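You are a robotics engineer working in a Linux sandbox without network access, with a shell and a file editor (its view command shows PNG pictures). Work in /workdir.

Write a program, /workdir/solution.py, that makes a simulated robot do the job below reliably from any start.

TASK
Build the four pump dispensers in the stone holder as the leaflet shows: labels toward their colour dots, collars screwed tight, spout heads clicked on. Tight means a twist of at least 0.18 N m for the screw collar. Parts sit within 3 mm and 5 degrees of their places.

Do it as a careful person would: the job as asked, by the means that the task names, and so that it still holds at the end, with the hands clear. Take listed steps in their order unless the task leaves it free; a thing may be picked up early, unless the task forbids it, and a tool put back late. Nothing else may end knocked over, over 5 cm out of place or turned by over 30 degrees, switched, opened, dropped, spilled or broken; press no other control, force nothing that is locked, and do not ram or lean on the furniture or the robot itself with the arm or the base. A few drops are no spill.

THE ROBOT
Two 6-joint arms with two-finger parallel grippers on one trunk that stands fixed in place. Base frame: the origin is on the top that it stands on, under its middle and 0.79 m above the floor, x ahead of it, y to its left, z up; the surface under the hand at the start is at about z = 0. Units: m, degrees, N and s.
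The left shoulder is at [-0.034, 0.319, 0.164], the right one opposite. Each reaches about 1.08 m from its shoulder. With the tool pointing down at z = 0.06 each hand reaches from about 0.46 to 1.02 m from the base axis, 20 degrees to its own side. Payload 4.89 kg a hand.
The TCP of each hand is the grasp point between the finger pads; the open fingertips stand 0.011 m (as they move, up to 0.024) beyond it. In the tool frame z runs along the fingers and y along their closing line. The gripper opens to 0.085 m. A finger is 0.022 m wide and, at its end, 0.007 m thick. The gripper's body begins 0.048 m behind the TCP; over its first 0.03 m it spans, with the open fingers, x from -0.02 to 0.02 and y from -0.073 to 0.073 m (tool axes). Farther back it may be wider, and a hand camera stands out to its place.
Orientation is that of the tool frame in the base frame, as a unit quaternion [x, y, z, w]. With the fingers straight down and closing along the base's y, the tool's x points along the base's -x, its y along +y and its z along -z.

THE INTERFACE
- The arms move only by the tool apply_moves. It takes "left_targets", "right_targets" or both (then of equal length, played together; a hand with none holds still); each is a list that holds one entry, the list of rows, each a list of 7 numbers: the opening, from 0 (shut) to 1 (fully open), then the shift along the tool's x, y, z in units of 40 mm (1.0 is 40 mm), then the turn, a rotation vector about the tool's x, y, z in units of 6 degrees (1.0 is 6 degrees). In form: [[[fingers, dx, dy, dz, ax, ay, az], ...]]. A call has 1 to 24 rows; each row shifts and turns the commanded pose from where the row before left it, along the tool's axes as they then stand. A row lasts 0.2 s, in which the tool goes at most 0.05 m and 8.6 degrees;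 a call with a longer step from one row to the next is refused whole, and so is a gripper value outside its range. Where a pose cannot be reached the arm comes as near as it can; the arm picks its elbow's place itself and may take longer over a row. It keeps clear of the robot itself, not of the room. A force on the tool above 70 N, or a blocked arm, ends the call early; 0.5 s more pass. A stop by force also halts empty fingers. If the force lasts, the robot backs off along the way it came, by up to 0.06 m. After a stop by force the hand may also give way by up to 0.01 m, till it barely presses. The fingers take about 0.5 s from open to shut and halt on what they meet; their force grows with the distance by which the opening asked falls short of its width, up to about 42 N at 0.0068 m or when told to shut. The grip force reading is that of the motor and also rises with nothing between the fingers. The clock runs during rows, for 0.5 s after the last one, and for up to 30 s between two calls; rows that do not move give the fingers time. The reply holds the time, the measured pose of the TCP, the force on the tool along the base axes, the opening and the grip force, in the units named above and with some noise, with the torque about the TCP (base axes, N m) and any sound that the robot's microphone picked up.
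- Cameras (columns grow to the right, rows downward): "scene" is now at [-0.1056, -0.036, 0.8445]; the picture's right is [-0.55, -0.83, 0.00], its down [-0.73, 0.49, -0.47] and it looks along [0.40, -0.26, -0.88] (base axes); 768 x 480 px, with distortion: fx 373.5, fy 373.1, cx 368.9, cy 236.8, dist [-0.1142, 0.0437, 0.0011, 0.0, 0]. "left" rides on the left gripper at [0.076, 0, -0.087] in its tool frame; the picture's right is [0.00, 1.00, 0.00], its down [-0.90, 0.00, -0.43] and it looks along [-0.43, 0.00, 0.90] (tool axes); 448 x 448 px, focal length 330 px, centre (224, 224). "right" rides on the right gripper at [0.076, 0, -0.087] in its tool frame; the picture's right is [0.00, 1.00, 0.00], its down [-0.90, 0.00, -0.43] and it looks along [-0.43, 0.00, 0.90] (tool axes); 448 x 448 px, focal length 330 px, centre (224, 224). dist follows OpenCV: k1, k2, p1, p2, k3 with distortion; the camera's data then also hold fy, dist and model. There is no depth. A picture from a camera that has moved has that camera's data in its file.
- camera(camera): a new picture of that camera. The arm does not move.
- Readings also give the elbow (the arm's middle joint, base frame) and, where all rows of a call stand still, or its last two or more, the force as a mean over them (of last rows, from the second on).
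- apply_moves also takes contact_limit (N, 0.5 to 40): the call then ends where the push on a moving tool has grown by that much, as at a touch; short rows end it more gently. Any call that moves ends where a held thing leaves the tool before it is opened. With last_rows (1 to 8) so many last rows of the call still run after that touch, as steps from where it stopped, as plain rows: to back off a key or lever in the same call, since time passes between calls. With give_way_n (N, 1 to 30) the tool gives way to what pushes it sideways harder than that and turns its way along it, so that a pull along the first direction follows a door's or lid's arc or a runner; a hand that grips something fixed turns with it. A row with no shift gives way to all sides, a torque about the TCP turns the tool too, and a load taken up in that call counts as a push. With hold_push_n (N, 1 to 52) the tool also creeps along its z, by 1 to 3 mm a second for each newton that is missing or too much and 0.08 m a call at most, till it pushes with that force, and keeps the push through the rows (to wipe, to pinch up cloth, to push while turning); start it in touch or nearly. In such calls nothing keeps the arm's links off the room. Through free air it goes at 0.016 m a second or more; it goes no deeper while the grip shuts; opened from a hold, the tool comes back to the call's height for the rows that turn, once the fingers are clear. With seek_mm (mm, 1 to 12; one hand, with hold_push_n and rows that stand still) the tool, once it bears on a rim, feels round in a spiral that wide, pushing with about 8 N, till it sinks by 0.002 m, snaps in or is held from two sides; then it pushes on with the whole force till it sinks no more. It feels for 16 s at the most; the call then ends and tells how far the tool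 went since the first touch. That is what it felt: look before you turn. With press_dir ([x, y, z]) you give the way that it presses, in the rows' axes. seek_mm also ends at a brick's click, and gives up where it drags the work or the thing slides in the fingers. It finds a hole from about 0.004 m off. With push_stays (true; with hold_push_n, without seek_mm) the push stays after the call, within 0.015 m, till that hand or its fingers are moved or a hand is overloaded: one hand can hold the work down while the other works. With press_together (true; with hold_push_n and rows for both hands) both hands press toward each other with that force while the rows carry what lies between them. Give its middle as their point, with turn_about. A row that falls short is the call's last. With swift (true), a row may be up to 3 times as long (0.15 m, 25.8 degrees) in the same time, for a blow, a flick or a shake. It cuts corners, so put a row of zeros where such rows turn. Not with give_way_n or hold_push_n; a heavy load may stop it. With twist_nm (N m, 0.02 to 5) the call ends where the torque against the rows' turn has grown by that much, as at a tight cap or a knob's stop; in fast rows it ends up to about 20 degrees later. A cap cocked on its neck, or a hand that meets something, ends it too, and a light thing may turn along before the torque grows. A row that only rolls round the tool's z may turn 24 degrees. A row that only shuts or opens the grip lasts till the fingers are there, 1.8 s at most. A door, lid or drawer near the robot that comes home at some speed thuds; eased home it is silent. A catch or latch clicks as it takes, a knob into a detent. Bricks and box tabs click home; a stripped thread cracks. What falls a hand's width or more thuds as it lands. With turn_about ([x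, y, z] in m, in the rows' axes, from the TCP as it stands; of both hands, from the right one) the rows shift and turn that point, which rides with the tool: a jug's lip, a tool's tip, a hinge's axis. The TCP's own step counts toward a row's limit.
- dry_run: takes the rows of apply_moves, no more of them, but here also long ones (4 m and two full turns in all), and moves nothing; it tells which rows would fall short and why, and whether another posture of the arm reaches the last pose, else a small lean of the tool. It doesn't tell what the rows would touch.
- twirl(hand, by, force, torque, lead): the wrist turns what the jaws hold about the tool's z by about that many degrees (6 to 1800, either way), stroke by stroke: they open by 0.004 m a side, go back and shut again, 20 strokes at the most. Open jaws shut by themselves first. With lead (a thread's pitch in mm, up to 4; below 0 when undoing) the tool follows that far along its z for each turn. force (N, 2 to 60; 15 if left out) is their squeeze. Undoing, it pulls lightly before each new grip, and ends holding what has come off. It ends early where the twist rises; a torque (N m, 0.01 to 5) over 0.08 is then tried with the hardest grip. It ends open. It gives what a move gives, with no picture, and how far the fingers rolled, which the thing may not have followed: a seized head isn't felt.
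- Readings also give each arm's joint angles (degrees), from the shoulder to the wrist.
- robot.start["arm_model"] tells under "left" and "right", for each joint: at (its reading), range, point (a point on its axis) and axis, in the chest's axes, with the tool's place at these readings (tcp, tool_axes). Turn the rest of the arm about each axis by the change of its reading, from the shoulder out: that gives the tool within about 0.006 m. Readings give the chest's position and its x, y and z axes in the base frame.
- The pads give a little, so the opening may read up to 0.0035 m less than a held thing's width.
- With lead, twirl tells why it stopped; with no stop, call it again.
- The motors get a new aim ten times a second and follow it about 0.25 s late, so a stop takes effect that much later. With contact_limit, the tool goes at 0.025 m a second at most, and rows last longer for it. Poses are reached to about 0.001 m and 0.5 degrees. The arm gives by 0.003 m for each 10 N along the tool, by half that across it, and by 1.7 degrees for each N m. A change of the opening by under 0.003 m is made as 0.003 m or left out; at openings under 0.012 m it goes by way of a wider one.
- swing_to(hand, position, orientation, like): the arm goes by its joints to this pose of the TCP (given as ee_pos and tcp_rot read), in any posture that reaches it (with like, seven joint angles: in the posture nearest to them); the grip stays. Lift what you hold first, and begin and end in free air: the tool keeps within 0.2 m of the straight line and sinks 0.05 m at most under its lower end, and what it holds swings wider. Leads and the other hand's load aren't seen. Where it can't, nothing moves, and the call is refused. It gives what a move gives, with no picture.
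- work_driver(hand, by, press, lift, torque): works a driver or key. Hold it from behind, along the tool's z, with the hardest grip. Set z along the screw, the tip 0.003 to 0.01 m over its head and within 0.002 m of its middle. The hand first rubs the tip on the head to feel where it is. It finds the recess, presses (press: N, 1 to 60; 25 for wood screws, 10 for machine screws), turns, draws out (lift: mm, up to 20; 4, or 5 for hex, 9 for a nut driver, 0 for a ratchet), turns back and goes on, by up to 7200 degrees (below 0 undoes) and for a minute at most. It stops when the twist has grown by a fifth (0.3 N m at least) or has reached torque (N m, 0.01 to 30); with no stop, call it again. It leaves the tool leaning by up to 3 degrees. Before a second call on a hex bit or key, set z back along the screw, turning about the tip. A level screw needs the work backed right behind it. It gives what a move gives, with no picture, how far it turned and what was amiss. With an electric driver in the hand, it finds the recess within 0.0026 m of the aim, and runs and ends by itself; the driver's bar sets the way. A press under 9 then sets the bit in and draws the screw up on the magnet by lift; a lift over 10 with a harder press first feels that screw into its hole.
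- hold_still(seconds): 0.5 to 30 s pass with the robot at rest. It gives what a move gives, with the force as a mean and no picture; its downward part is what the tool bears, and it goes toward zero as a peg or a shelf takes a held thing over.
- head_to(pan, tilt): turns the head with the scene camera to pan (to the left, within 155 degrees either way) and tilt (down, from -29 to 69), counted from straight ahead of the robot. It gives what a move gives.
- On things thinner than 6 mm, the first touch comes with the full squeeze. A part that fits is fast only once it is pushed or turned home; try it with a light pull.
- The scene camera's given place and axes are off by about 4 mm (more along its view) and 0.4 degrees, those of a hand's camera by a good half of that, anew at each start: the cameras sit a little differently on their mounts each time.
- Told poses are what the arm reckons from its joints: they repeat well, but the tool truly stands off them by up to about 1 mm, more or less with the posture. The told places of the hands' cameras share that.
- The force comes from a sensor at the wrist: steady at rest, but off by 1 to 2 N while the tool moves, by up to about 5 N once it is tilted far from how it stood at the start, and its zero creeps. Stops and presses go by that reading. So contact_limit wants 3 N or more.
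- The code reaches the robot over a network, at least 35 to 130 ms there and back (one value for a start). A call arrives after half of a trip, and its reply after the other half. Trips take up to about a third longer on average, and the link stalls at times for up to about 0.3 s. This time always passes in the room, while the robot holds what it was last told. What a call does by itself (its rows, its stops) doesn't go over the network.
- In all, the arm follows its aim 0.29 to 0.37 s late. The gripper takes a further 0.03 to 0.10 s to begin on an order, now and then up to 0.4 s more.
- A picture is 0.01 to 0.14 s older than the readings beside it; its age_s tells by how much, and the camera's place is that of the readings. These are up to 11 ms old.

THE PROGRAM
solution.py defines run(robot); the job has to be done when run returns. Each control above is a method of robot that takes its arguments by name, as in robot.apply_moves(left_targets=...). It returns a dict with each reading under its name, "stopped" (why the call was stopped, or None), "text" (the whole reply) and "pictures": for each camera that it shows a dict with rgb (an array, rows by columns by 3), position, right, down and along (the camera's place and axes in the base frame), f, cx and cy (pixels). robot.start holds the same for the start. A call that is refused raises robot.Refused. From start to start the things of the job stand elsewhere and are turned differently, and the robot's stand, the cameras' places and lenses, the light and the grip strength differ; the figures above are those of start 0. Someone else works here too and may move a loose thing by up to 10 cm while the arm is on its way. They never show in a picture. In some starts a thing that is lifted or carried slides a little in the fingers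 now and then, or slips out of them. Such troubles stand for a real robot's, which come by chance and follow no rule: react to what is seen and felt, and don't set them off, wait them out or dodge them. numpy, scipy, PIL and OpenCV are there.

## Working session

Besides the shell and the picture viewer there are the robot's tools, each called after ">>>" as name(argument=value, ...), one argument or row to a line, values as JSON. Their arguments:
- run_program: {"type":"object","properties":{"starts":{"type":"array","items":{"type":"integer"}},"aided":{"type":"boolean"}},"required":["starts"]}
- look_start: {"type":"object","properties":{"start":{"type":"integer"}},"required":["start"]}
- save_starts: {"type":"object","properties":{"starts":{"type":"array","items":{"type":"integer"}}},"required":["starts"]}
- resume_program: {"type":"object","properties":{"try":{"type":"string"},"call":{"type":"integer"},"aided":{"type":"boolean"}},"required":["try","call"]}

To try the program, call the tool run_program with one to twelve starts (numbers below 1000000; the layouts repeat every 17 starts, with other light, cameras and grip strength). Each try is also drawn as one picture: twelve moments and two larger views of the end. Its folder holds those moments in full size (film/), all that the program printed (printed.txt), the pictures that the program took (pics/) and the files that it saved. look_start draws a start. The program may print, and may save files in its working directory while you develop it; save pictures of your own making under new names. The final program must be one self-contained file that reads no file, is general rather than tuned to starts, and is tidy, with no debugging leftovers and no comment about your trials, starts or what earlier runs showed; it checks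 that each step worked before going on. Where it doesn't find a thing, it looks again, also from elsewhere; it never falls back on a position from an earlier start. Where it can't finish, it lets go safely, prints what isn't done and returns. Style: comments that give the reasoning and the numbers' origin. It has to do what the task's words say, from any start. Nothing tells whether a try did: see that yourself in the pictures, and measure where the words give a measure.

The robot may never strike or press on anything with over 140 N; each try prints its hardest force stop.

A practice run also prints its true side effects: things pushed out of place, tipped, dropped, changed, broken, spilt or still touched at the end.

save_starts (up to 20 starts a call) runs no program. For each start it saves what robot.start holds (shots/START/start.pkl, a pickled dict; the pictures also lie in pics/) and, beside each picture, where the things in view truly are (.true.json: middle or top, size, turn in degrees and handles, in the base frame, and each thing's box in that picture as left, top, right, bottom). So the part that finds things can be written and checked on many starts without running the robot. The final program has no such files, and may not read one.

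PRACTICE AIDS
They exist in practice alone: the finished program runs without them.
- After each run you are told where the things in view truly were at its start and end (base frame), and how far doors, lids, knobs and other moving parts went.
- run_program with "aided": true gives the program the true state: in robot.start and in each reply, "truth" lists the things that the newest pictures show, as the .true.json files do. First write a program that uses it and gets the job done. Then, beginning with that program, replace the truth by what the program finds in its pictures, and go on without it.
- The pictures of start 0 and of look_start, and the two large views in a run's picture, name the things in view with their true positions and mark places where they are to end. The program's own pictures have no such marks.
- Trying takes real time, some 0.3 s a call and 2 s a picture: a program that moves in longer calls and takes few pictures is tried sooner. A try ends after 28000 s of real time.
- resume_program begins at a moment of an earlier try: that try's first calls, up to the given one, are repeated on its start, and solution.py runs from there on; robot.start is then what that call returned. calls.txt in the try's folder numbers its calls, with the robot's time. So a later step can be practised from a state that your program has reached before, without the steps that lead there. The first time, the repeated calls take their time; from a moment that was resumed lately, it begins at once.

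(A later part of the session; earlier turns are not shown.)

```bash
cd /workdir; wc -l src/*.py; cat dev/mk.sh; cat dev/ed.py; cat src/d_eyes.py
```

```text
   164 src/a_geometry.py
   247 src/b_room.py
   223 src/c_things.py
   492 src/d_eyes.py
   480 src/e_job.py
   515 src/f_steps.py
  2121 total
#!/bin/bash
# mk.sh [extra files]: builds solution.py from src plus the given development files
cd /workdir; cat src/[a-f]_*.py "$@" > solution.py; python3 -m py_compile solution.py && echo built
def sub(f,a,b):
    s=open(f).read(); assert s.count(a)==1,(f,a,s.count(a)); open(f,'w').write(s.replace(a,b))
def between(f,a,b,new):
    s=open(f).read(); i=s.index(a); j=s.index(b,i); open(f,'w').write(s[:i]+new+s[j:])
A,B,C,D,E,F=['/workdir/src/'+n+'.py' for n in ('a_geometry','b_room','c_things','d_eyes','e_job','f_steps')]
T='/workdir/dev/trace.py'


# ---------------------------------------------------------------------------------------------
# Seeing. A part is found and measured by laying the edges of its shape over those of pictures.
# ---------------------------------------------------------------------------------------------
CAMERA_PLACE = np.array([0.076, 0.0, -0.087])                              # as given, tool frame
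CAMERA_AXES = turn("y", -25.5) @ np.array([[0, -1, 0], [1, 0, 0], [0, 0, 1.0]])   # right, down, along
# A thing is there if this share of its edges is. Clutter mimics a small shape more easily than a big one.
SURE = {"holder": 0.3, "bottle": 0.45, "pump": 0.48, "collar": 0.48, "head": 0.48}
CLEAR_EDGE = 0.06   # change of brightness per pixel, as a share of it, that counts as a full edge
# Spots on each thing that are dark or pale in any light: holes, black and white plastic, stone.
TONES = {"holder": ("pale", [(x, y, HOLDER_TOP) for x in (-0.068, 0, 0.068) for y in (-0.03, 0.03)]),
         "bottle": ("dark", [(0, 0, 0.093)]), "pump": ("pale", [(0, 0, 0.072), (0, 0, 0.095)]),
         "collar": ("dark", [(0, 0, 0.015)]), "head": ("dark", [(0, 0, 0.012), (0, -0.022, 0.016)])}
SIGHT = np.append([0.0015, 0.003, 0.005, 0.008], np.arange(0.012, 0.16, 0.005))   # steps along a ray


def shape_edges(shape, eye):
    """Points on the edges of a shape as seen from the eye, and the edges' directions."""
    points, directions = [], []
    for solid, shown in shape:
        around, outward, loop = outline(solid)
        bottom, top = solid[7:]
        facing = ((eye - around) * outward).sum(1) > 0
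        for letter, z, part in (("t", top, np.s_[:]), ("b", bottom, np.s_[:]), ("o", top, facing != (eye[2] > top))):
            if letter in shown:
                points.append(around[part] + z * UP)
                directions.append(np.cross(UP, outward[part]))
        if "s" in shown and facing.any():
            off = wrap(bearing(loop - eye[:2]) - bearing(solid[:2] - eye[:2]))
            heights = np.arange(bottom + 0.001, top - 0.0005, 0.001)
            for x, y in loop[[off.argmin(), off.argmax()]]:
                points.append([x, y, 0] + np.outer(heights, UP))
                directions.append(np.tile(UP, (len(heights), 1)))
    return np.vstack(points), np.vstack(directions)


class View:
    """What a hand's camera has in sight from p; hand lists the fingers and their load."""

    def __init__(self, data, p, axes, hand):
        self.f, self.centre, self.size = data["f"], np.array([data["cx"], data["cy"]]), len(data["rgb"])
        self.p, self.axes, self.hand = p, axes, hand

    def project(self, points):
        v = (points - self.p) @ self.axes
        return self.centre - 0.5 + self.f * v[..., :2] / np.maximum(v[..., 2:], 0.01)

    def pixels(self, points):
        """Rows and columns; what lies outside the picture comes to its border, which is not free."""
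        pixels = np.rint(self.project(points)).clip(0, self.size - 1).astype(int)
        return pixels[..., 1], pixels[..., 0]

    def faces(self, thing):
        """Whether the thing is in the picture or near its border."""
        return abs(self.project(thing.middle) - self.centre).max() < 0.75 * self.size

    def shows(self, points, things, framed=True):
        """Which of the points lie in the picture with none of the things in front of them."""
        pixels = self.project(points)
        shown = ((pixels > 4) & (pixels < self.size - 5)).all(-1) | (not framed)
        sight = unit(self.p - points)
        far = shown & framed & (np.linalg.norm(self.p - points, axis=-1) > 0.24)   # their rays end before the hand
        if far.any():
            shown[far] = self.free[self.pixels(points[far])]
        for thing in things:
            if shown.any():
                ray = points[shown, None] + SIGHT[:, None] * sight[shown, None]
                shown[shown] = thing.depth(ray).max(-1) < 0.0002
        return shown

    def free(self):
        """Where the camera sees past the hand, worked out for squares of four pixels."""
        v, u = grid(*[np.arange(2.0, self.size, 4)] * 2)
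        rays = unit(np.column_stack([u - self.centre[0], v - self.centre[1], 0 * u + self.f])) @ self.axes.T
        return self.shows(self.p + 0.19 * rays, self.hand).reshape(self.size // 4, -1).repeat(4, 0).repeat(4, 1)

    def edges(self, thing, others, spacing=2.0, framed=True):
        """The thing's edge points in sight, about so many pixels apart, and their normals in
        the picture."""
        points, directions = shape_edges(thing.shape, (self.p - thing.p) @ thing.axes)
        points, directions = thing.p + points @ thing.axes.T, directions @ thing.axes.T
        pixels = self.project(points)
        steps = np.minimum(np.linalg.norm(np.diff(pixels, axis=0), axis=1), spacing)
        keep = np.diff(np.append(0, np.cumsum(steps)) // spacing, prepend=-1) > 0
        keep[keep] = self.shows(points[keep], [thing] + near(thing, others), framed)
        # Rims that are seen edge-on fall onto one line, which is to count once.
        keep = np.flatnonzero(keep)[np.unique(pixels[keep] // spacing @ [1, 10000], return_index=True)[1]]
        along = unit(self.project(points[keep] + 0.0001 * directions[keep]) - pixels[keep])
        return points[keep], along[:, ::-1] * [1, -1]


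class Picture(View):
    def __init__(self, data, p, axes, hand):
        super().__init__(data, p, axes, hand)
        self.rgb = data["rgb"].astype(np.float32)
        smooth = cv2.GaussianBlur(self.rgb, (0, 0), 0.7)
        self.slopes = [cv2.Scharr(smooth, -1, *d, scale=1 / 32) for d in ((1, 0), (0, 1))]
        # Edges are judged against the brightness around them; the added share keeps grain out.
        self.level = cv2.GaussianBlur(self.rgb.mean(-1), (0, 0), 3) + 0.25 * np.median(self.rgb.mean(-1)) + 4
        self.maps = {}

    def bench(self):
        """How bright the bench is, which fills most of the picture."""
        return np.median(self.rgb.max(-1)[self.free])

    def tones(self):
        """Where the picture is dark and where it is pale."""
        smooth = cv2.blur(self.rgb, (3, 3))
        most, least = smooth.max(-1), smooth.min(-1)
        return {"dark": minimum_filter(most, 5) < 0.65 * self.bench,
                "pale": maximum_filter((least > 0.6 * self.bench) & (least > 0.65 * most), 5)}

    @staticmethod
    def sample(image, pixels, smooth=cv2.INTER_LINEAR):
        flat = pixels.reshape(len(pixels), -1, 2).astype(np.float32)
        values = cv2.remap(image, flat, None, smooth, borderMode=cv2.BORDER_REPLICATE)
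        return values.reshape(pixels.shape[:-1] + image.shape[2:])

    @staticmethod
    def strength(dx, dy, nx, ny):
        """How strongly the colours change along a normal, and along it only."""
        size = lambda v: np.sqrt((v * v).mean(-1))
        return size(dx * nx + dy * ny) - 0.7 * size(dx * ny - dy * nx)

    def without(self, things):
        """A copy in which the edges of these things are wiped out, so that they mislead no search."""
        keep = np.ones(self.rgb.shape[:2], np.float32)
        for thing in (t for t in things if t.kind in SHAPES and self.faces(t)):
            keep[self.pixels(self.edges(thing, things, 1.0)[0])] = 0
        other = copy.copy(self)
        other.slopes, other.maps = [slope * minimum_filter(keep, 4)[..., None] for slope in self.slopes], {}
        return other

    def edge_maps(self, slack):
        """For eight directions, how clear an edge there is within so many pixels."""
        if slack not in self.maps:
            angles = np.arange(8, dtype=np.float32) * np.pi / 8
            maps = np.array([self.strength(*self.slopes, np.cos(a), np.sin(a)) / self.level for a in angles])
            maps = maximum_filter(np.clip(maps / CLEAR_EDGE, 0, 1), (1, 2 * slack + 1, 2 * slack + 1))
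            self.maps[slack] = maps - 0.5 * np.roll(maps, 4, 0)   # print has edges every way
        return self.maps[slack]

    def nearest_edges(self, points, normals, reach):
        """For each point, the offset (pixels) along its normal to the best edge, and how clear it is."""
        offsets = np.arange(-reach, reach + 0.1, 0.25)
        pixels = self.project(points)
        line = pixels[:, None] + offsets[:, None] * normals[:, None]
        dx, dy = (self.sample(slope, line, cv2.INTER_CUBIC) for slope in self.slopes)
        strength = self.strength(dx, dy, normals[:, None, :1], normals[:, None, 1:])
        strength = strength / self.sample(self.level, pixels)[:, None] / CLEAR_EDGE
        before, here, after = strength[:, :-2], strength[:, 1:-1], strength[:, 2:]
        peaks = np.where((here >= before) & (here > after), np.maximum(here, 0), 0)
        best = np.arange(len(points)), (np.sqrt(peaks) * (1 - 0.6 * (offsets[1:-1] / reach) ** 2)).argmax(1)
        bend = np.maximum(2 * here[best] - before[best] - after[best], 1e-6)
        between = np.clip(0.5 * (after[best] - before[best]) / bend, -0.5, 0.5)
        return offsets[1:-1][best[1]] + 0.25 * between, np.minimum(peaks[best], 1)

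    def share_of(self, thing, others):
        """The share of the thing's edges that the picture shows where they should be, and how many
        points that rests on. Their worst direction counts half: a straight line fits anything."""
        points, normals = self.edges(thing, others + self.hand)
        if len(points) < 12:
            return 0.0, 0
        offsets, clear = self.nearest_edges(points, normals, 2.5)
        found = clear * (abs(offsets) < 1.25)
        across = np.cos(np.radians(bearing(normals)[:, None] - np.arange(0, 180, 15))) ** 4
        return np.sqrt(found.mean() * (found @ across / (across.sum(0) + 0.5)).min()), len(points)

    def colours_at(self, points, thing, others):
        """The colours of those points on a thing that are in sight."""
        return self.rgb[self.pixels(points[self.shows(points, [thing] + near(thing, others) + self.hand)])]


def near(thing, others):
    """Those of the others that are near enough to hide some of the thing."""
    span = lambda t: 0.14 if t.kind in ("holder", "rack", "hand") else 0.07
    return [t for t in others if np.linalg.norm((t.p - thing.p)[:2]) < span(t) + span(thing)]


def fit(thing, pictures, others, spread, frame=np.eye(3), pivot=None, reaches=(3, 2.5, 2, 1.5, 1.5)):
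    """The thing, moved till its edges lie on those in the pictures. spread tells how far off it
    may be: three shifts (m) and three turns (degrees) along the frame's axes. An edge is looked
    for within reach (pixels), which narrows from round to round."""
    spread = np.append(spread[:3], np.radians(spread[3:]))
    pivot = thing.middle if pivot is None else pivot
    change, first = np.zeros(6), thing
    for reach in reaches:
        slopes, offsets, weights = [], [], []
        for picture in pictures:
            points, normals = picture.edges(thing, others + picture.hand)
            if len(points):
                offset, clear = picture.nearest_edges(points, normals, reach)
                arms = points - pivot - frame @ change[:3]
                moves = [np.broadcast_to(a, arms.shape) for a in frame.T] + [np.cross(a, arms) for a in frame.T]
                shifts = picture.project(points + 1e-5 * np.array(moves)) - picture.project(points)
                slopes.append((shifts * normals).sum(-1).T / 1e-5)
                offsets.append(offset)
                weights.append(clear)
        if sum(map(len, offsets)) < 12:
            return None
        slopes, offsets, clear = np.vstack(slopes) * spread, np.concatenate(offsets), np.concatenate(weights)
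        step, prior = np.zeros(6), change / np.maximum(spread, 1e-9)
        for _ in range(6):   # neighbouring points err alike: four of them weigh as one of 0.5 pixels
            weight = clear / (1 + ((offsets - slopes @ step) / (0.4 * reach)) ** 2) ** 2
            step = np.linalg.solve(slopes.T * weight @ slopes + np.eye(6), slopes.T @ (weight * offsets) - prior)
        change = change + step * spread
        swing = Rotation.from_rotvec(frame @ change[3:]).as_matrix()
        thing = first.moved(pivot + frame @ change[:3] + swing @ (first.p - pivot), swing @ first.axes)
    shares, counts = np.array([picture.share_of(thing, others) for picture in pictures]).T
    thing.score, thing.count = shares @ counts / max(counts.sum(), 1), counts.sum()
    return thing


def match(thing, pictures, others, shifts, slack, held=False):
    """How well the pictures show the thing, give or take slack (m), at each of these shifts from
    where it is; from 0 to 1."""
    found, looked, most = np.zeros(len(shifts)), 0, 12
    for picture in (picture for picture in pictures if picture.faces(thing)):
        blur = int(np.clip(np.rint(slack * picture.f / np.linalg.norm(thing.middle - picture.p) - 0.5), 1, 5))
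        points, normals = picture.edges(thing, others + picture.hand * held, 1.5 + blur, framed=False)
        v, u = picture.pixels(points + shifts[:, None])
        shown = np.ones(v.shape, bool) if held else picture.free[v, u]
        directions = np.rint(bearing(normals) / 22.5).astype(int) % 8
        found += (picture.edge_maps(blur)[directions, v, u] * shown).sum(1)
        looked, most = looked + shown.sum(1), max(most, len(points))
    return found / np.maximum(looked, 0.7 * most)   # a glimpse of a corner is not enough


def has_tones(thing, picture, shifts):
    """Whether the picture shows the thing's place, at each shift, and is as dark or pale there
    as the thing would make it."""
    tone, spots = TONES[thing.kind]
    if thing.kind in ("bottle", "collar") and thing.lying:   # its dark hole only shows from above
        return picture.free[picture.pixels(thing.middle + shifts)]
    pixels = [picture.pixels(thing.at(*spot) + shifts) for spot in spots]
    shown, fits = np.array([picture.free[at] for at in pixels]), np.array([picture.tones[tone][at] for at in pixels])
    return (shown.mean(0) > 0.7) & (fits | ~shown).all(0)


def settle_on(thing, pictures, others, height=0.003):
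    """The thing, fitted as one that rests on something. Round things keep their yaw."""
    tilt, yaw = 8 * thing.fallen, 6 * (thing.fallen or thing.kind not in ROUND)
    return fit(thing, [picture for picture in pictures if picture.faces(thing)], others,
               [0.004, 0.004, height * (thing.kind != "holder"), tilt, tilt, yaw], reaches=(5, 3.5, 2.5, 2, 1.5, 1.5))


def lattice(low, high, step):
    """Points a step apart between two corners; on the bench if these have no height."""
    return np.column_stack(grid(*[np.arange(a, b, step) for a, b in zip(low, high)], *[[0.0]] * (3 - len(low))))


def solid_to(kind, others):
    """Those of the others that such a part can't be in: a collar may be round a pump."""
    return [t for t in others if (kind, t.kind) != ("collar", "pump")]


def guess_among(poses, pictures, others, places, step):
    """Things that the pictures roughly show: each has one of the poses, shifted to one of the
    places, which are a step apart. The likeliest come first."""
    blocks = [b for t in solid_to(poses[0].kind, others) for b in t.blocks()]
    places = places[distances(places + np.mean([pose.middle for pose in poses], 0), blocks) > 0.003]
    # Over a cell of 0.09 m, a thing looks much the same.
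    cells = (places - places.min(0, initial=1)) // [0.09, 0.09, 0.06] @ [10000, 100, 1]
    guesses = []
    for pose in poses:
        likely = np.any([has_tones(pose, picture, places) for picture in pictures], 0)
        likely &= places[:, 2] + pose.floor > -0.005
        for cell in np.unique(cells[likely]):
            here = places[likely & (cells == cell)]
            scores = match(pose.turned(shift=here.mean(0)), pictures, [], here - here.mean(0), 0.7 * step)
            for _ in range(3):
                if scores.max() > 0.15:
                    guesses.append(pose.turned(shift=here[scores.argmax()]))
                    guesses[-1].score = scores.max()
                scores = scores * (np.linalg.norm(here - here[scores.argmax()], axis=1) > 0.02)
    return sorted(guesses, key=lambda guess: -guess.score)


def is_shown(thing, pictures):
    """Whether a fitted thing has both its edges and its tones in the pictures."""
    return thing.score > SURE[thing.kind] and any(has_tones(thing, picture, np.zeros(3)) for picture in pictures)


def search(poses, pictures, others, places, step, count):
    """Up to count such things, each fitted to the pictures; the clearest first."""
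    # Many guesses at one place count less, to leave room for other places.
    guesses = guess_among(poses, pictures, others, places, step)[:1000]
    middles = np.reshape([guess.middle for guess in guesses], (-1, 3))
    rivals = np.tril(np.linalg.norm(middles - middles[:, None], axis=-1) < 0.012).sum(1)
    order = np.argsort(0.08 * rivals - [guess.score for guess in guesses])[:4 * count + 8 + 12 * poses[0].fallen]
    found = []
    for thing in sorted(filter(None, (settle_on(guesses[i], pictures, others) for i in order)), key=lambda t: -t.score):
        if len(found) < count and not any(map(thing.overlaps, solid_to(thing.kind, others + found))):
            thing = settle_on(thing, pictures, others + found)   # those found so far may hide some of it
            if thing and is_shown(thing, pictures):
                found.append(thing)
    return found


def merit(thing, pictures):
    """How much of the pictures' edges a fitted thing accounts for, beyond the third or so that
    chance gives. Only its neck tells a bottle's ends apart."""
    telling = max(p.share_of(thing.piece(NECK), [thing])[0] for p in pictures) if thing.kind == "bottle" else 1
    return (min(thing.score, 2 * telling) - 0.3) * np.sqrt(thing.count)


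def identify(guess, pictures, others):
    """The part that close pictures show near a guess, turned any way; or None. It looks much the
    same from its other end or spun about its axis, so the best fit has to beat those poses too."""
    poses, best, fits = any_poses(guess.kind) + rest_poses(guess.kind, fallen=True) + [guess], guess, []
    for count in (20, 10, 6):
        places = lattice(best.middle - [0.018, 0.018, 0.012], best.middle + [0.019, 0.019, 0.033], 0.003)
        guesses = guess_among([pose.turned(shift=-pose.middle) for pose in poses], pictures, others, places, 0.003)
        fits += [t for t in (settle_on(g, pictures, others) for g in guesses[:count])
                 if t and t.floor > -0.007 and not any(map(t.overlaps, solid_to(t.kind, others)))]
        best = max(fits, key=lambda t: merit(t, pictures), default=None)
        if not best or best.score < 0.35:
            return None
        tilts = np.concatenate([turn("x", [0, -12, 12, 180]), turn("y", [-12, 12])])
        spins = turn("z", range(0, 360 if guess.kind == "head" else 1, 10))
        poses = [best.turned(best.axes @ tilt @ spin @ best.axes.T) for tilt in tilts for spin in spins]
    return best if is_shown(best, pictures) else None


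def aim_spout(head, picture, others, most=180):
    """The head, spun by up to so many degrees till its spout lies best on the picture's edges; None
    if it shows nowhere. The round body has no say in this, and a hidden spout earns nothing."""
    spins, gains = np.arange(-most, most, 3), []
    for axes in head.axes @ turn("z", spins):
        points, normals = picture.edges(head.piece(SPOUT).moved(head.p, axes), [head.piece(BODY)] + others + picture.hand)
        pixel = np.linalg.norm(head.middle - picture.p) / picture.f
        offsets, clear = picture.nearest_edges(points, normals, 3) if len(points) else (np.zeros(0),) * 2
        gains.append(2000 * pixel * (clear * (abs(offsets) < max(1.25, 0.0007 / pixel)) - 0.4).sum())
    best = np.argmax(gains - 0.02 * abs(spins))
    if DEBUG: DEBUG.append((gains[best], max([g for g, s in zip(gains, spins) if abs(wrap(s - spins[best])) > 12])))
    return head.piece(WHOLE).moved(head.p, head.axes @ turn("z", spins[best])) if gains[best] > 3 else None


DEBUG = []


def measure(thing, pictures, others):
    """The thing as the pictures show it, if the last of them has it within about 10 mm of where
    it is thought to be; else None. A part in the holder has less play, and a known height."""
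    fitted, spout = thing.pocket is not None, thing.kind == "head" and not thing.fallen
    steps = 0.0015 * (np.arange(-3, 4) if fitted else np.arange(-6, 7))
    shifts = np.column_stack(grid(steps, steps, [0.0]))
    turns = ([0, -2, 2] if thing.kind == "holder" else np.arange(-24, 25, 6) if thing.kind == "head" else
             [0] if fitted or (thing.kind in ROUND and not thing.lying) else [0, -8, 8])
    guesses = []
    if spout:
        thing, turns = thing.piece(BODY), [0]
    for guess in (thing.turned(turn("z", angle)) for angle in turns):
        scores = match(guess, pictures[-1:], others, shifts, 0.001) - 5 * np.linalg.norm(shifts, axis=1)
        guesses.append((scores.max(), guess.turned(shift=shifts[scores.argmax()])))
    height = 0 if fitted else 0.001 if thing.fallen else 0.003
    fits = [settle_on(guess, pictures, others, height) for _, guess in sorted(guesses, key=lambda g: -g[0])[:3]]
    seen = max(filter(None, fits), key=lambda t: t.score, default=None)
    if seen and spout:
        seen = aim_spout(seen, pictures[-1], others)
        seen = seen and settle_on(seen, pictures, others, height)
    if not seen or pictures[-1].share_of(seen, others)[0] < SURE[thing.kind]:
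        return None
    if fitted or thing.fallen or thing.kind == "holder":
        return seen
    # Pictures tell the distance less well than a known floor does. Pumps hang 3 mm over their tray.
    floors = np.array([TRAY + 0.003] if thing.kind == "pump" else [0, TRAY])
    drop, sight = floors[abs(floors - seen.floor).argmin()] - seen.floor, seen.middle - pictures[-1].p
    return settle_on(seen.turned(shift=sight * drop / sight[2]), pictures, others, 0)


def in_hand(load, picture, carried):
    """The load, in the tool's frame, as it sits in the fingers; None if it isn't seen there. From
    one side, lower and farther off look much alike. So its place along the pads is measured while
    it still stands on its floor; once carried, it is taken to slide down or to turn between them."""
    tool = picture.hand[0]
    thing, bare = load.carried_by(tool.p, tool.axes), copy.copy(picture)
    bare.hand = [tool]
    pads, along = tool.p + pinch_depth(load.kind) * tool.axes[:, 2], np.cross(tool.axes[:, 1], UP)
    spread = ([0.0004, 0.001, 0.002] if carried else [0.002, 0.001, 0.0003]) + [0.7, 1.5, 2 * (load.kind not in ROUND)]
    fitted = lambda guess: fit(guess, [bare], [], spread, np.column_stack([along, np.cross(UP, along), UP]), pads)
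    x, y, down = grid(np.arange(-0.003, 0.0031, 0.001), [-0.001, 0, 0.001], np.arange(-0.006, 0.03, 0.001) * carried)
    shifts = np.unique(np.outer(x, along) + np.outer(y, tool.axes[:, 1]) - np.outer(down, UP), axis=0)
    spout, guesses = load.kind == "head" and not load.fallen, []
    thing = thing.piece(BODY if spout else WHOLE)
    for tilt in range(-24, 25, 3) if carried else [0]:
        swing = Rotation.from_rotvec(tilt * tool.axes[:, 1], degrees=True).as_matrix()
        guess = thing.moved(pads + swing @ (thing.p - pads), swing @ thing.axes)
        scores = match(guess, [bare], [], shifts, 0.0006, held=True) - 40 * np.linalg.norm(shifts[:, :2], axis=1)
        guesses.append((scores.max() - 0.004 * abs(tilt), guess.turned(shift=shifts[scores.argmax()])))
    seen = fitted(thing)
    for _, guess in sorted(guesses, key=lambda g: -g[0])[:3]:
        other = fitted(guess)
        if other and (not seen or other.score > seen.score + 0.08):
            seen = other
    if seen and spout:   # a lever to spin it by, till it meets a finger
        seen = aim_spout(seen, bare, [], 90)
        seen = seen and fitted(seen)
    return seen.seen_from(tool.p, tool.axes) if seen and seen.score > 0.35 else None


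def hue(colours):
    """A colour by its ratios, which light changes little, and only a quarter of its brightness."""
    level = np.log(np.median(colours, 0) + 8)
    return level - 0.75 * level.mean()


def read_dots(holder, pictures, others):
    """Turns the holder's front to the side with the dots, and gives their colours."""
    readings = []
    for side in (holder, holder.turned(turn("z", 180))):
        patch = np.column_stack(grid([-0.002, 0, 0.002], [-0.002, 0, 0.002], [0])) @ side.axes.T
        dots = [side.at(x, DOT_Y, HOLDER_TOP) + patch for x in POCKET_X]
        colours = [np.vstack([picture.colours_at(dot, side, others) for picture in pictures]) for dot in dots]
        if min(map(len, colours)) >= 5:
            hues = np.array([hue(c) for c in colours])
            readings.append((hues.std(0).sum(), side.axes, hues))
    variety, axes, hues = max(readings, key=lambda reading: reading[0], default=(0, None, None))
    if variety < 0.4:   # bare stone is much the same all along
        return None
    holder.axes = axes
    return hues


def label_on(side, picture, others):
    """How much brighter a bottle's front is inside a label's edges than 6 mm farther out, as a share
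    of its brightness; NaN if that side is not in sight. Light and shade change little over so short
    a way: paper gives over 0.25, bare plastic under 0.15."""
    if unit(picture.p - side.at(*LABEL_MIDDLE)) @ -side.axes[:, 1] < 0.25:
        return np.nan
    steps, screens = [], [side] + near(side, others) + picture.hand
    for outward in np.array([(1, 0, 0), (-1, 0, 0), (0, 0, 1), (0, 0, -1)]):
        edge = LABEL_MIDDLE + outward * LABEL_HALF + np.outer(np.linspace(-0.012, 0.012, 13), abs(outward[::-1]))
        pairs = [side.p + (edge + offset * outward) @ side.axes.T for offset in (-0.003, 0.003)]
        shown = np.all([picture.shows(points, screens) for points in pairs], 0)
        if shown.sum() >= 6:
            paper, plastic = (picture.sample(picture.rgb, picture.project(points[shown])) for points in pairs)
            steps.append(np.median((paper - plastic).max(-1) / (paper.mean(-1) + 8)))
    return np.median(steps) if len(steps) > 2 else np.nan


def read_bottle(bottle, pictures, others):
    """Notes the bottle's colour, and turns its front to the side that bears the label."""
    sides = [bottle.moved(bottle.p, bottle.axes @ turn("z", 90 * k)) for k in range(4)]
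    shoulder = np.column_stack(grid(np.linspace(-0.014, 0.014, 7), [-0.015, -0.017], [0.0762]))
    body = np.vstack([picture.colours_at(side.p + shoulder @ side.axes.T, side, others)
                      for side in sides for picture in pictures])
    labels = [[label_on(side, picture, others) for side in sides] for picture in pictures]
    labels = np.ma.median(np.ma.masked_invalid(labels), 0).filled(-1)
    least = 0.1 if labels.min() > -1 else 0.23   # with all four sides seen, one of them has to be it
    if len(body) > 10 and labels.max() > max(least, 1.5 * np.sort(labels)[-2]):
        bottle.axes, bottle.colour, bottle.faced = sides[labels.argmax()].axes, hue(body), True


class Camera:
    """The camera on a hand."""

    def __init__(self, arm):
        self.arm, self.data = arm, arm.robot.start["pictures"][arm.hand]
        self.place, self.axes, self.score = CAMERA_PLACE, CAMERA_AXES, 0.5
        self.calibrate()

    def calibrate(self):
        """Finds how the camera truly sits on its mount, from a picture of the open fingers. It is
        said to be off by about 2 mm and 0.25 degrees."""
        if self.score > 0.8 or self.arm.width < Arm.FULL - 0.001:
            return
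        picture, pads = Picture(self.data, CAMERA_PLACE, CAMERA_AXES, []), Thing("pads", (0, 0, 0))
        shifts = np.column_stack(grid(*[np.arange(-0.008, 0.0081, 0.0007)] * 3))
        pads.p = shifts[match(pads, [picture], [], shifts, 0.0005, held=True).argmax()]
        pads = fit(pads, [picture], [], [0.004] * 3 + [0.35] * 3, pivot=pads.p + CAMERA_PLACE)
        if pads and pads.score > self.score:
            self.place, self.axes = pads.axes.T @ (CAMERA_PLACE - pads.p), pads.axes.T @ CAMERA_AXES
            self.score = pads.score

    def view(self, p, axes, kind=View):
        """What it has in sight with the tool in this pose."""
        hand = Thing("hand", p, axes=axes)
        hand.shape = hand_shape(self.arm.width)
        load = [self.arm.load.carried_by(p, axes)] if self.arm.load else []
        return kind(self.data, p + axes @ self.place, axes @ self.axes, [hand] + load)

    def take(self):
        self.data = self.arm.robot.camera(camera=self.arm.hand)["pictures"][self.arm.hand]
        self.calibrate()
        # The picture's own axes have more digits than the reading of the tool's.
        told = np.column_stack([self.data[name] for name in ("right", "down", "along")])
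        return self.view(self.arm.p, Rotation.from_matrix(told @ CAMERA_AXES.T).as_matrix(), Picture)
```

```bash
cd /workdir; cat src/a_geometry.py src/b_room.py
```

```text
"""Builds four pump dispensers in a stone holder.

The hand cameras find the holder and the parts by the edges of their shapes. One arm works while the
other is parked. In the leaflet's order go in the bottles, each with its label toward the dot of its
colour, the pumps, the collars, which are screwed on till the wrist feels the twist, and the heads,
which are pushed on till they snap. Every part is measured just before it is taken, again in the
fingers, and looked for in its place afterwards; one that was moved or has fallen is found anew.
"""
import copy
import functools

import cv2
import numpy as np
from scipy.ndimage import maximum_filter, minimum_filter
from scipy.optimize import linear_sum_assignment
from scipy.spatial.transform import Rotation

UP = np.array([0.0, 0.0, 1.0])


class Trouble(Exception):
    """A step did not work out as it should."""


class Missing(Trouble):
    """A part is no longer where it was thought to be."""

    def __init__(self, thing, text):
        super().__init__(text)
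        self.thing = thing


def turn(axis, degrees):
    """Rotation matrices about "x", "y" or "z", one for each of the angles."""
    i, j = {"x": (1, 2), "y": (2, 0), "z": (0, 1)}[axis]
    angle = np.radians(degrees)
    m = np.zeros(np.shape(angle) + (3, 3))
    m[..., 3 - i - j, 3 - i - j] = 1
    m[..., i, i] = m[..., j, j] = np.cos(angle)
    m[..., j, i] = np.sin(angle)
    m[..., i, j] = -m[..., j, i]
    return m


def wrap(degrees, period=360):
    return (degrees + period / 2) % period - period / 2


def bearing(v):
    return np.degrees(np.arctan2(v[..., 1], v[..., 0]))


def unit(v):
    return v / np.maximum(np.linalg.norm(v, axis=-1, keepdims=True), 1e-12)


def transposed(m):
    return np.swapaxes(m, -1, -2)


def apply(m, v):
    return (m @ np.asarray(v, float)[..., None])[..., 0]


def grid(*axes):
    """All combinations of the given values, as one flat array for each axis."""
    return [a.ravel() for a in np.meshgrid(*axes, indexing="ij")]


# ---------------------------------------------------------------------------------------------
# The arms. Lengths and joint ranges are those of robot.start["arm_model"]. The left arm is the
# mirror image of the right one. Joints: base, shoulder, elbow and three of the wrist (degrees).
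# ---------------------------------------------------------------------------------------------
SHOULDER = np.array([0.06, -0.42, 0.164])   # where the right arm's first two axes cross
UPPER_ARM, FOREARM, WRIST, TOOL = 0.425, 0.392, 0.100, 0.242
UPPER_SIDE, FORE_SIDE, WRIST_SIDE = 0.138, 0.007, 0.134   # offsets from the arm's plane
# The joint ranges, less a few degrees. The elbow and the second wrist joint also stay off their
# straight positions, where small steps of the tool would ask for large ones of the joints.
JOINT_MIN = np.array([-166, -92, 12, -60, 25, -171])
JOINT_MAX = np.array([166, 108, 160, 268, 155, 171])
DOWN = np.diag([-1.0, 1.0, -1.0])
MIRROR = {"right": np.eye(3), "left": np.diag([1.0, -1.0, 1.0])}


def pointing(heading, lean=0.0):
    """The tool pointing down with its camera toward heading; with lean the wrist falls back,
    away from the camera's side. The fingers always close along a level line."""
    return turn("z", heading - 180.0) @ DOWN @ turn("y", lean)


def forward(hand, q):
    """The corners of the arm from the shoulder to the TCP, and the tool's axes."""
    q = np.asarray(q, float)
    side = np.array([0.0, 1.0, 0.0])
    pitch = turn("y", q[..., 1] + q[..., 2] - q[..., 3])
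    axes = pitch @ turn("x", 90 - q[..., 4]) @ DOWN @ turn("z", q[..., 5])
    elbow = UPPER_ARM * turn("y", q[..., 1])[..., 2]
    wrist = elbow + FOREARM * turn("y", q[..., 1] + q[..., 2])[..., 2]
    centre = wrist + WRIST_SIDE * side + WRIST * pitch[..., 0]
    corners = np.stack([0 * elbow, 0 * elbow + UPPER_SIDE * side, elbow + UPPER_SIDE * side,
                        elbow + FORE_SIDE * side, wrist + FORE_SIDE * side,
                        wrist + WRIST_SIDE * side, centre, centre + TOOL * axes[..., 2]], -2)
    base, m = turn("z", q[..., 0]), MIRROR[hand]
    return (corners @ transposed(base) + SHOULDER) @ m, m @ base @ axes @ m


def inverse(hand, p, axes):
    """The elbow-up joint angles for these tool poses; NaN where there are none."""
    m = MIRROR[hand]
    p, axes = np.asarray(p, float) @ m, m @ axes @ m
    centre = p - TOOL * axes[..., 2] - SHOULDER
    with np.errstate(invalid="ignore", divide="ignore"):
        q0 = bearing(centre) - np.degrees(np.arcsin(WRIST_SIDE / np.hypot(centre[..., 0], centre[..., 1])))
        back = turn("z", -q0)
        centre, axes = apply(back, centre), back @ axes
        roll = np.degrees(np.arcsin(axes[..., 1, 2]))
        pitch = np.degrees(np.arctan2(-axes[..., 0, 2], -axes[..., 2, 2]))
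        q5 = bearing((transposed(turn("y", pitch) @ turn("x", roll) @ DOWN) @ axes)[..., 0])
        wrist = centre - WRIST * turn("y", pitch)[..., 0]
        bend = np.arccos((wrist[..., 0] ** 2 + wrist[..., 2] ** 2 - UPPER_ARM ** 2 - FOREARM ** 2)
                         / (2 * UPPER_ARM * FOREARM))
    q1 = np.degrees(np.arctan2(wrist[..., 0], wrist[..., 2])
                    - np.arctan2(FOREARM * np.sin(bend), UPPER_ARM + FOREARM * np.cos(bend)))
    q2 = np.degrees(bend)
    return np.stack([wrap(q0), q1, q2, wrap(q1 + q2 - pitch - 104) + 104, 90 - roll, q5], -1)


def fingertip(width):
    """How far the fingertips stand beyond the TCP: they swing on 60 mm links, from the given
    0.011 m when open to 0.024 m when nearly shut."""
    return np.sqrt(0.060 ** 2 - (width / 2 - 0.005) ** 2) - 0.0358


def hand_balls(width):
    """Balls (x, y, z, radius; tool frame) that cover a hand: the two fingers first."""
    tip, half = fingertip(width), width / 2
    finger = [(x, half + 0.004, tip - 0.004, 0.004) for x in (-0.007, 0, 0.007)]
    finger += [(x, half + 0.006, tip - 0.015, 0.006) for x in (-0.005, 0.005)]
    finger += [(0, half + 0.010, tip - 0.030, 0.011), (0, half + 0.016, tip - 0.048, 0.017)]
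    knuckle = [(0, 0.042 + half / 3, -0.066, 0.020), (0, 0.022, -0.070, 0.022)]
    mirrored = lambda balls: balls + [(x, -y, z, r) for x, y, z, r in balls]
    body = [(0, 0, -0.100, 0.040), (0, 0, -0.135, 0.040), (-0.040, 0, -0.095, 0.026),
            (0.050, 0, -0.110, 0.015), (0.082, 0, -0.100, 0.024)]   # the last: bracket and camera
    return np.array(mirrored(finger) + mirrored(knuckle) + body)


FINGER_BALLS = 14
# Balls along the links: from corner, to corner, radius, places between the two corners.
LINKS = [(0, 1, 0.062, (0.5, 0.96)),                        # shoulder housing
         (1, 2, 0.063, (-0.047,)),                          # its heel, 0.02 m past the axis
         (1, 2, 0.055, np.linspace(0.1, 0.9, 8)),           # upper arm
         (2, 3, 0.064, (0, 0.5, 1)),                        # elbow
         (3, 4, 0.045, np.linspace(0.12, 0.9, 9)),          # forearm
         (4, 5, 0.048, (0, 0.5, 1)), (5, 6, 0.048, (-0.2, 0.5, 1)), (6, 7, 0.045, (-0.1, 0.17, 0.33))]
LINK_OF_BALL = np.array([k for k, link in enumerate(LINKS) for _ in link[3]])
LINK_RADII = np.array([LINKS[k][2] for k in LINK_OF_BALL])
LINK_WEIGHTS = np.array([(1 - t) * np.eye(8)[a] + t * np.eye(8)[b] for a, b, _, ts in LINKS for t in ts])


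def robot_balls(hand, q, tool_balls):
    """Centres (for each posture) and radii of the balls that cover an arm and its hand."""
    corners, axes = forward(hand, q)
    at_tool = corners[..., 7:, :] + tool_balls[:, :3] @ transposed(axes)
    return np.concatenate([LINK_WEIGHTS @ corners, at_tool], -2), np.append(LINK_RADII, tool_balls[:, 3])


# ---------------------------------------------------------------------------------------------
# The room, as far as the arms must keep off it, and paths through it.
# ---------------------------------------------------------------------------------------------
def block(middle, half_x, half_y, top, yaw=0.0, corner=0.0, bottom=-1.0):
    """An upright prism with rounded corners."""
    return (middle[0], middle[1], np.cos(np.radians(yaw)), np.sin(np.radians(yaw)),
            half_x, half_y, corner, bottom, top)


def post(middle, radius, top, bottom=-1.0):
    return block(middle, radius, radius, top, corner=radius, bottom=bottom)


def distances(points, blocks):
    """Signed distance from each point to the nearest of the blocks."""
    if not len(blocks):
        return np.ones(points.shape[:-1])
    x, y, c, s, half_x, half_y, corner, bottom, top = np.array(blocks, np.float32).T[..., None]
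    outside = lambda a, b: (np.sqrt(np.maximum(a, 0) ** 2 + np.maximum(b, 0) ** 2)
                            + np.minimum(np.maximum(a, b), 0))
    nearest = []
    batches = points.size * len(blocks) // 60000 + 1   # each fits the processor's cache
    for px, py, z in np.array_split(points.reshape(-1, 3).T.astype(np.float32, "C"), batches, 1):
        dx, dy = px - x, py - y
        a, b = abs(c * dx + s * dy) - half_x + corner, abs(c * dy - s * dx) - half_y + corner
        nearest.append(outside(outside(a, b) - corner, np.maximum(bottom - z, z - top)).min(0))
    return np.concatenate(nearest).reshape(points.shape[:-1])


def gaps(centres, radii, other_centres, other_radii):
    """The narrowest gap between two sets of balls."""
    squares = ((centres ** 2).sum(-1)[..., None] + (other_centres ** 2).sum(-1)[..., None, :]
               - 2 * centres @ transposed(other_centres))
    return (np.sqrt(np.maximum(squares, 0)) - radii[:, None] - other_radii).min((-1, -2))


# The far side of the bench holds the leaflet, which leans back from x = 0.47 m, and other
# people's bottles, up to 0.27 m high; the wall comes at 0.69 m. All of it is taken as one stair.
BACKDROP = [block((x + 1, 0), 1, 3, top) for x, top in
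            ((0.475, 0.06), (0.505, 0.21), (0.550, 0.285), (0.660, 2.0))]
RIM = 0.016       # clears the rim of a tray
CLUTTER = 0.055   # trays, the rack, a brush, a pack of wipes: only fingers go lower than this
CEILING = 0.115   # no loose part is higher, wherever somebody may have put it since we looked
# Out of the other arm's way: the left arm over its own side, the right one upright and turned back.
PARKED = {"left": np.array([-8.0, -20, 110, 90, 90, 0]), "right": np.array([160.0, 5, 25, 30, 90, 0])}
OTHER = {"left": "right", "right": "left"}


class Room:
    def __init__(self, scene_camera, arms):
        self.arms = arms
        # The robot refuses to come nearer than about 0.1 m to the axis of a base.
        self.bases = {hand: [post(SHOULDER @ m, 0.100, 0.12), post(SHOULDER @ m, 0.088, 0.245)]
                      for hand, m in MIRROR.items()}
        self.fixed = BACKDROP + [post((0, 0), 0.055, 0.17)]
        for t in np.linspace(0, 1, 6):   # the mast, up to the scene camera
            p = (1 - t) * np.array([-0.02, 0, 0.22]) + t * scene_camera
            self.fixed.append(post(p, 0.05 + 0.02 * t, p[2] + 0.08, p[2] - 0.08))
        self.random = np.random.default_rng(0)

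    def all_fixed(self):
        return self.fixed + sum(self.bases.values(), [])

    def leeway(self, hand, q, tool_balls, blocks, other_q, level=CEILING):
        """By how much (m) each posture clears everything, beyond the margins; below 0 it is out.
        All stays above the level; in close work, under the ceiling, the fingers may go lower."""
        shape, q, close = np.shape(q)[:-1], np.reshape(q, (-1, 6)), level < CEILING
        with np.errstate(invalid="ignore"):
            valid = np.all((q >= JOINT_MIN) & (q <= JOINT_MAX), -1)
        result, q = np.full(len(q), -1.0), q[valid]
        centres, radii = robot_balls(hand, q, tool_balls)
        link = np.append(LINK_OF_BALL, np.full(len(tool_balls), len(LINKS)))
        finger = np.isin(np.arange(len(link)), len(LINK_OF_BALL) + np.arange(FINGER_BALLS))
        shoulder, upper, fore, wrist, tool = link < 2, link < 3, link == 4, link > 4, link == len(LINKS)
        margin = np.where(shoulder, 0.003, np.where(finger, 0.0015, 0.006) if close else 0.012)
        reaching = finger & close
        floor = np.where(shoulder | reaching, -1, level)
        other = robot_balls(OTHER[hand], other_q, hand_balls(0.085))
        # With the wrist over the base's own offset circle, the base would have to whip round.
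        corners = forward(hand, q)[0]
        off_axis = np.linalg.norm((corners[:, 6] - corners[:, 0])[:, :2], axis=-1)
        # Where the robot has held the arm back from its own body, stay 15 degrees away.
        off_refused = abs(q[:, None] - self.arms[hand].refused).max(-1).min(-1, initial=180)
        result[valid] = np.min([
            (distances(centres, blocks) - radii - margin).min(-1),
            (distances(centres[:, ~reaching], self.fixed) - radii[~reaching] - 0.003).min(-1),
            (distances(centres, self.bases[OTHER[hand]]) - radii - 0.001).min(-1),
            (distances(centres[:, wrist], self.bases[hand]) - radii[wrist] - 0.003).min(-1),
            (centres[..., 2] - radii - floor).min(-1),
            gaps(centres, radii, *other) - 0.025,
            gaps(centres[:, wrist], radii[wrist], centres[:, upper], radii[upper]) - 0.022,
            gaps(centres[:, tool], radii[tool], centres[:, fore], radii[fore]) - 0.010,
            off_axis - 0.160, 0.0005 * (off_refused - 15)], 0)
        return result.reshape(shape)

    def path(self, hand, start, goal, tool_balls, blocks, other_q):
        """Postures from start to goal with clear joint-linear moves between them, or None."""
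        leeway = lambda q: self.leeway(hand, q, tool_balls, blocks, other_q)
        # An arm that stands a little too near something may still leave.
        allowed = max(min(leeway(start), 0) - 0.002, -0.05)
        length = lambda a, b: np.abs((b - a) * [0.8, 0.8, 0.5, 0.3, 0.3, 0.1]).sum(-1)

        def clear(a, b):
            way = np.linspace(a, b, int(length(a, b) / 1.2) + 2)   # steps of about 0.02 m
            need = allowed * np.clip(1 - length(start, way) / 15, 0, 1) - 0.002
            return all((leeway(way[part]) >= need[part]).all() for part in (np.s_[::5], np.s_[:]))

        if clear(start, goal):
            return [start, goal]
        # The shoulder housing turns with the base: what stands in its way bars every path.
        housing = robot_balls(hand, np.linspace(start, goal, 60), tool_balls)[0][:, LINK_OF_BALL.searchsorted(1) - 1]
        if (distances(housing, blocks) < LINK_RADII[0]).any():
            return None
        # Try random stops on the way, the least roundabout first, and stops with the arm drawn in.
        vias = start + self.random.uniform(-0.1, 1.1, (300, 1)) * (goal - start)
        change = self.random.normal(0, 1, (300, 3)) * [12, 25, 35] * self.random.uniform(0.2, 1, (300, 1))
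        vias[:, :3] += change
        vias[:, 3] += change[:, 1] + change[:, 2]   # keeps the tool's lean
        vias[:, 5] = start[5] + self.random.uniform(0, 1, 300) * (goal[5] - start[5])
        vias = vias[leeway(vias) > 0.005]
        vias = list(vias[np.argsort(length(start, vias) + length(vias, goal))])
        drawn_in = [np.array([q[0], -24, 54, 30, 90, 0]) for q in (start, goal)]
        from_start, to_goal = [], []
        for batch in (vias[:12], drawn_in, vias[12:60]):
            pairs = []
            for via in batch:
                first, last = clear(start, via), clear(via, goal)
                if first and last:
                    return [start, via, goal]
                pairs += [(via, b) for b in to_goal if first] + [(a, via) for a in from_start if last]
                from_start += [via] * first
                to_goal += [via] * last
            pairs.sort(key=lambda w: length(start, w[0]) + length(*w) + length(w[1], goal))
            for a, b in pairs[:40]:
                if clear(a, b):
                    return [start, a, b, goal]
        return None


class Arm:
    """One arm: its readings and its simple moves."""
    FULL = 0.085   # the gripper's widest opening

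    def __init__(self, robot, hand):
        self.robot, self.hand = robot, hand
        self.opening = self.FULL          # as last asked
        self.load = None                  # the thing in the fingers, in the tool's frame
        self.refused = np.zeros((0, 6))   # postures from which it would not go on
        self.read(robot.start)

    def read(self, reply):
        reading = lambda name: np.array(reply[f"{self.hand}_{name}"], float)
        self.p, self.axes = reading("ee_pos"), Rotation.from_quat(reading("tcp_rot")).as_matrix()
        self.q = np.delete(reading("joint angles"), 2)   # the third of the seven is a dummy
        self.width, self.reply = float(reading("gripper_width")), reply

    def rows(self, points, axes, opening=None):
        """Rows that lead from the measured pose through these poses."""
        points, axes = np.vstack([self.p, points]), np.concatenate([[self.axes], axes])
        back = transposed(axes[:-1])
        shifts = apply(back, np.diff(points, axis=0)) / 0.04
        turns = Rotation.from_matrix(back @ axes[1:]).as_rotvec(degrees=True) / 6
        fingers = np.full(len(shifts), (self.opening if opening is None else opening) / self.FULL)
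        return np.column_stack([fingers, shifts, turns]).tolist()

    def still(self, count=1, opening=None):
        return [[(self.opening if opening is None else opening) / self.FULL] + [0.0] * 6] * count

    def play(self, rows, **options):
        self.opening = rows[-1][0] * self.FULL
        self.read(self.robot.apply_moves(**{f"{self.hand}_targets": [rows]}, **options))
        if "would meet" in self.reply["text"]:
            self.refused = np.vstack([self.refused, self.q])

    def grip(self, opening):
        self.play(self.still(1, opening))
        return self.width

    def stopped(self):
        """Whether the last move was cut short; if the load has left the fingers, says so instead."""
        stop = bool(self.reply["stopped"])
        # Fingers that have begun to close may yet have it by a thinner part; a pump's stem is 8 mm.
        if self.load and self.width < GRIP[self.load.kind][0] - 0.003 and self.grip(0) < 0.004:
            lost, self.load = self.load.carried_by(self.p, self.axes), None
            raise Missing(lost, f"a {lost.kind} slipped out of the fingers")
        return stop

    def rows_to(self, p, axes, step, opening=None):
        swing = Rotation.from_matrix(self.axes.T @ axes).as_rotvec()
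        count = int(max(np.linalg.norm(p - self.p) / step, np.degrees(np.linalg.norm(swing)) / 7.5)) + 1
        t = np.arange(1, count + 1)[:, None] / count
        return self.rows(self.p + t * (p - self.p), self.axes @ Rotation.from_rotvec(t * swing).as_matrix(), opening)

    def move(self, rows):
        """Plays rows through free air, where nothing should stop them."""
        self.play(rows)
        if self.stopped():
            raise Trouble(f"the {self.hand} arm was stopped: {self.reply['stopped']}")

    def line(self, p, axes=None, step=0.035, opening=None):
        """Goes straight to a pose; the last row lets the arm, which lags, come to rest."""
        rows = self.rows_to(p, self.axes if axes is None else axes, step, opening) + self.still(1, opening)
        for i in range(0, len(rows), 24):
            self.move(rows[i:i + 24])

    def feel(self, p, axes, force, opening=None):
        """Goes slowly toward a pose; tells whether it met this force on the way."""
        step = max(0.005, np.linalg.norm(p - self.p) / 22)
        self.play(self.rows_to(p, axes, step, opening) + self.still(1, opening), contact_limit=force)
        return self.stopped()

    def approach(self, p, axes, opening=None):
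        """Goes down among things to a pose, ready to stop at a touch, and takes out what error is left."""
        if self.feel(p, axes, 8, opening):
            raise Trouble(f"the {self.hand} hand met something on its way down")
        if np.linalg.norm(self.p - p) > 0.003:
            raise Trouble(f"the {self.hand} arm does not get where it should")
        if np.linalg.norm(self.p - p) > 0.0004:
            self.line(p, axes)

    def seek(self, force):
        """Bearing on a rim, feels round for the hole and pushes down into it."""
        self.play(self.still(2), hold_push_n=force, seek_mm=3, press_dir=(-UP @ self.axes).tolist())
        self.stopped()

    def follow(self, path, opening=None):
        """Follows joint-linear moves by rows of at most 0.04 m and 7.5 degrees."""
        way = np.concatenate([np.linspace(a, b, 100) for a, b in zip(path, path[1:])])
        corners, axes = forward(self.hand, way)
        shift = np.linalg.norm(np.diff(corners[:, 7], axis=0), axis=-1)
        swing = np.degrees(Rotation.from_matrix(transposed(axes[:-1]) @ axes[1:]).magnitude())
        done = np.append(0, np.cumsum(np.maximum(shift / 0.04, swing / 7.5) + 1e-6))
        marks = np.append(np.linspace(0, done[-1], int(done[-1]) + 2)[1:], done[-1])   # the last twice: to rest
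        corners, axes = forward(self.hand, np.column_stack([np.interp(marks, done, q) for q in way.T]))
        for i in range(0, len(marks), 24):
            self.move(self.rows(corners[i:i + 24, 7], axes[i:i + 24], opening))

    def twirl(self, **options):
        self.read(self.robot.twirl(hand=self.hand, **options))
        self.opening = self.width

    def swing(self, q):
        corners, axes = forward(self.hand, q)
        self.read(self.robot.swing_to(hand=self.hand, position=corners[7].tolist(), like=np.insert(q, 2, 0).tolist(),
                                      orientation=Rotation.from_matrix(axes).as_quat().tolist()))
```

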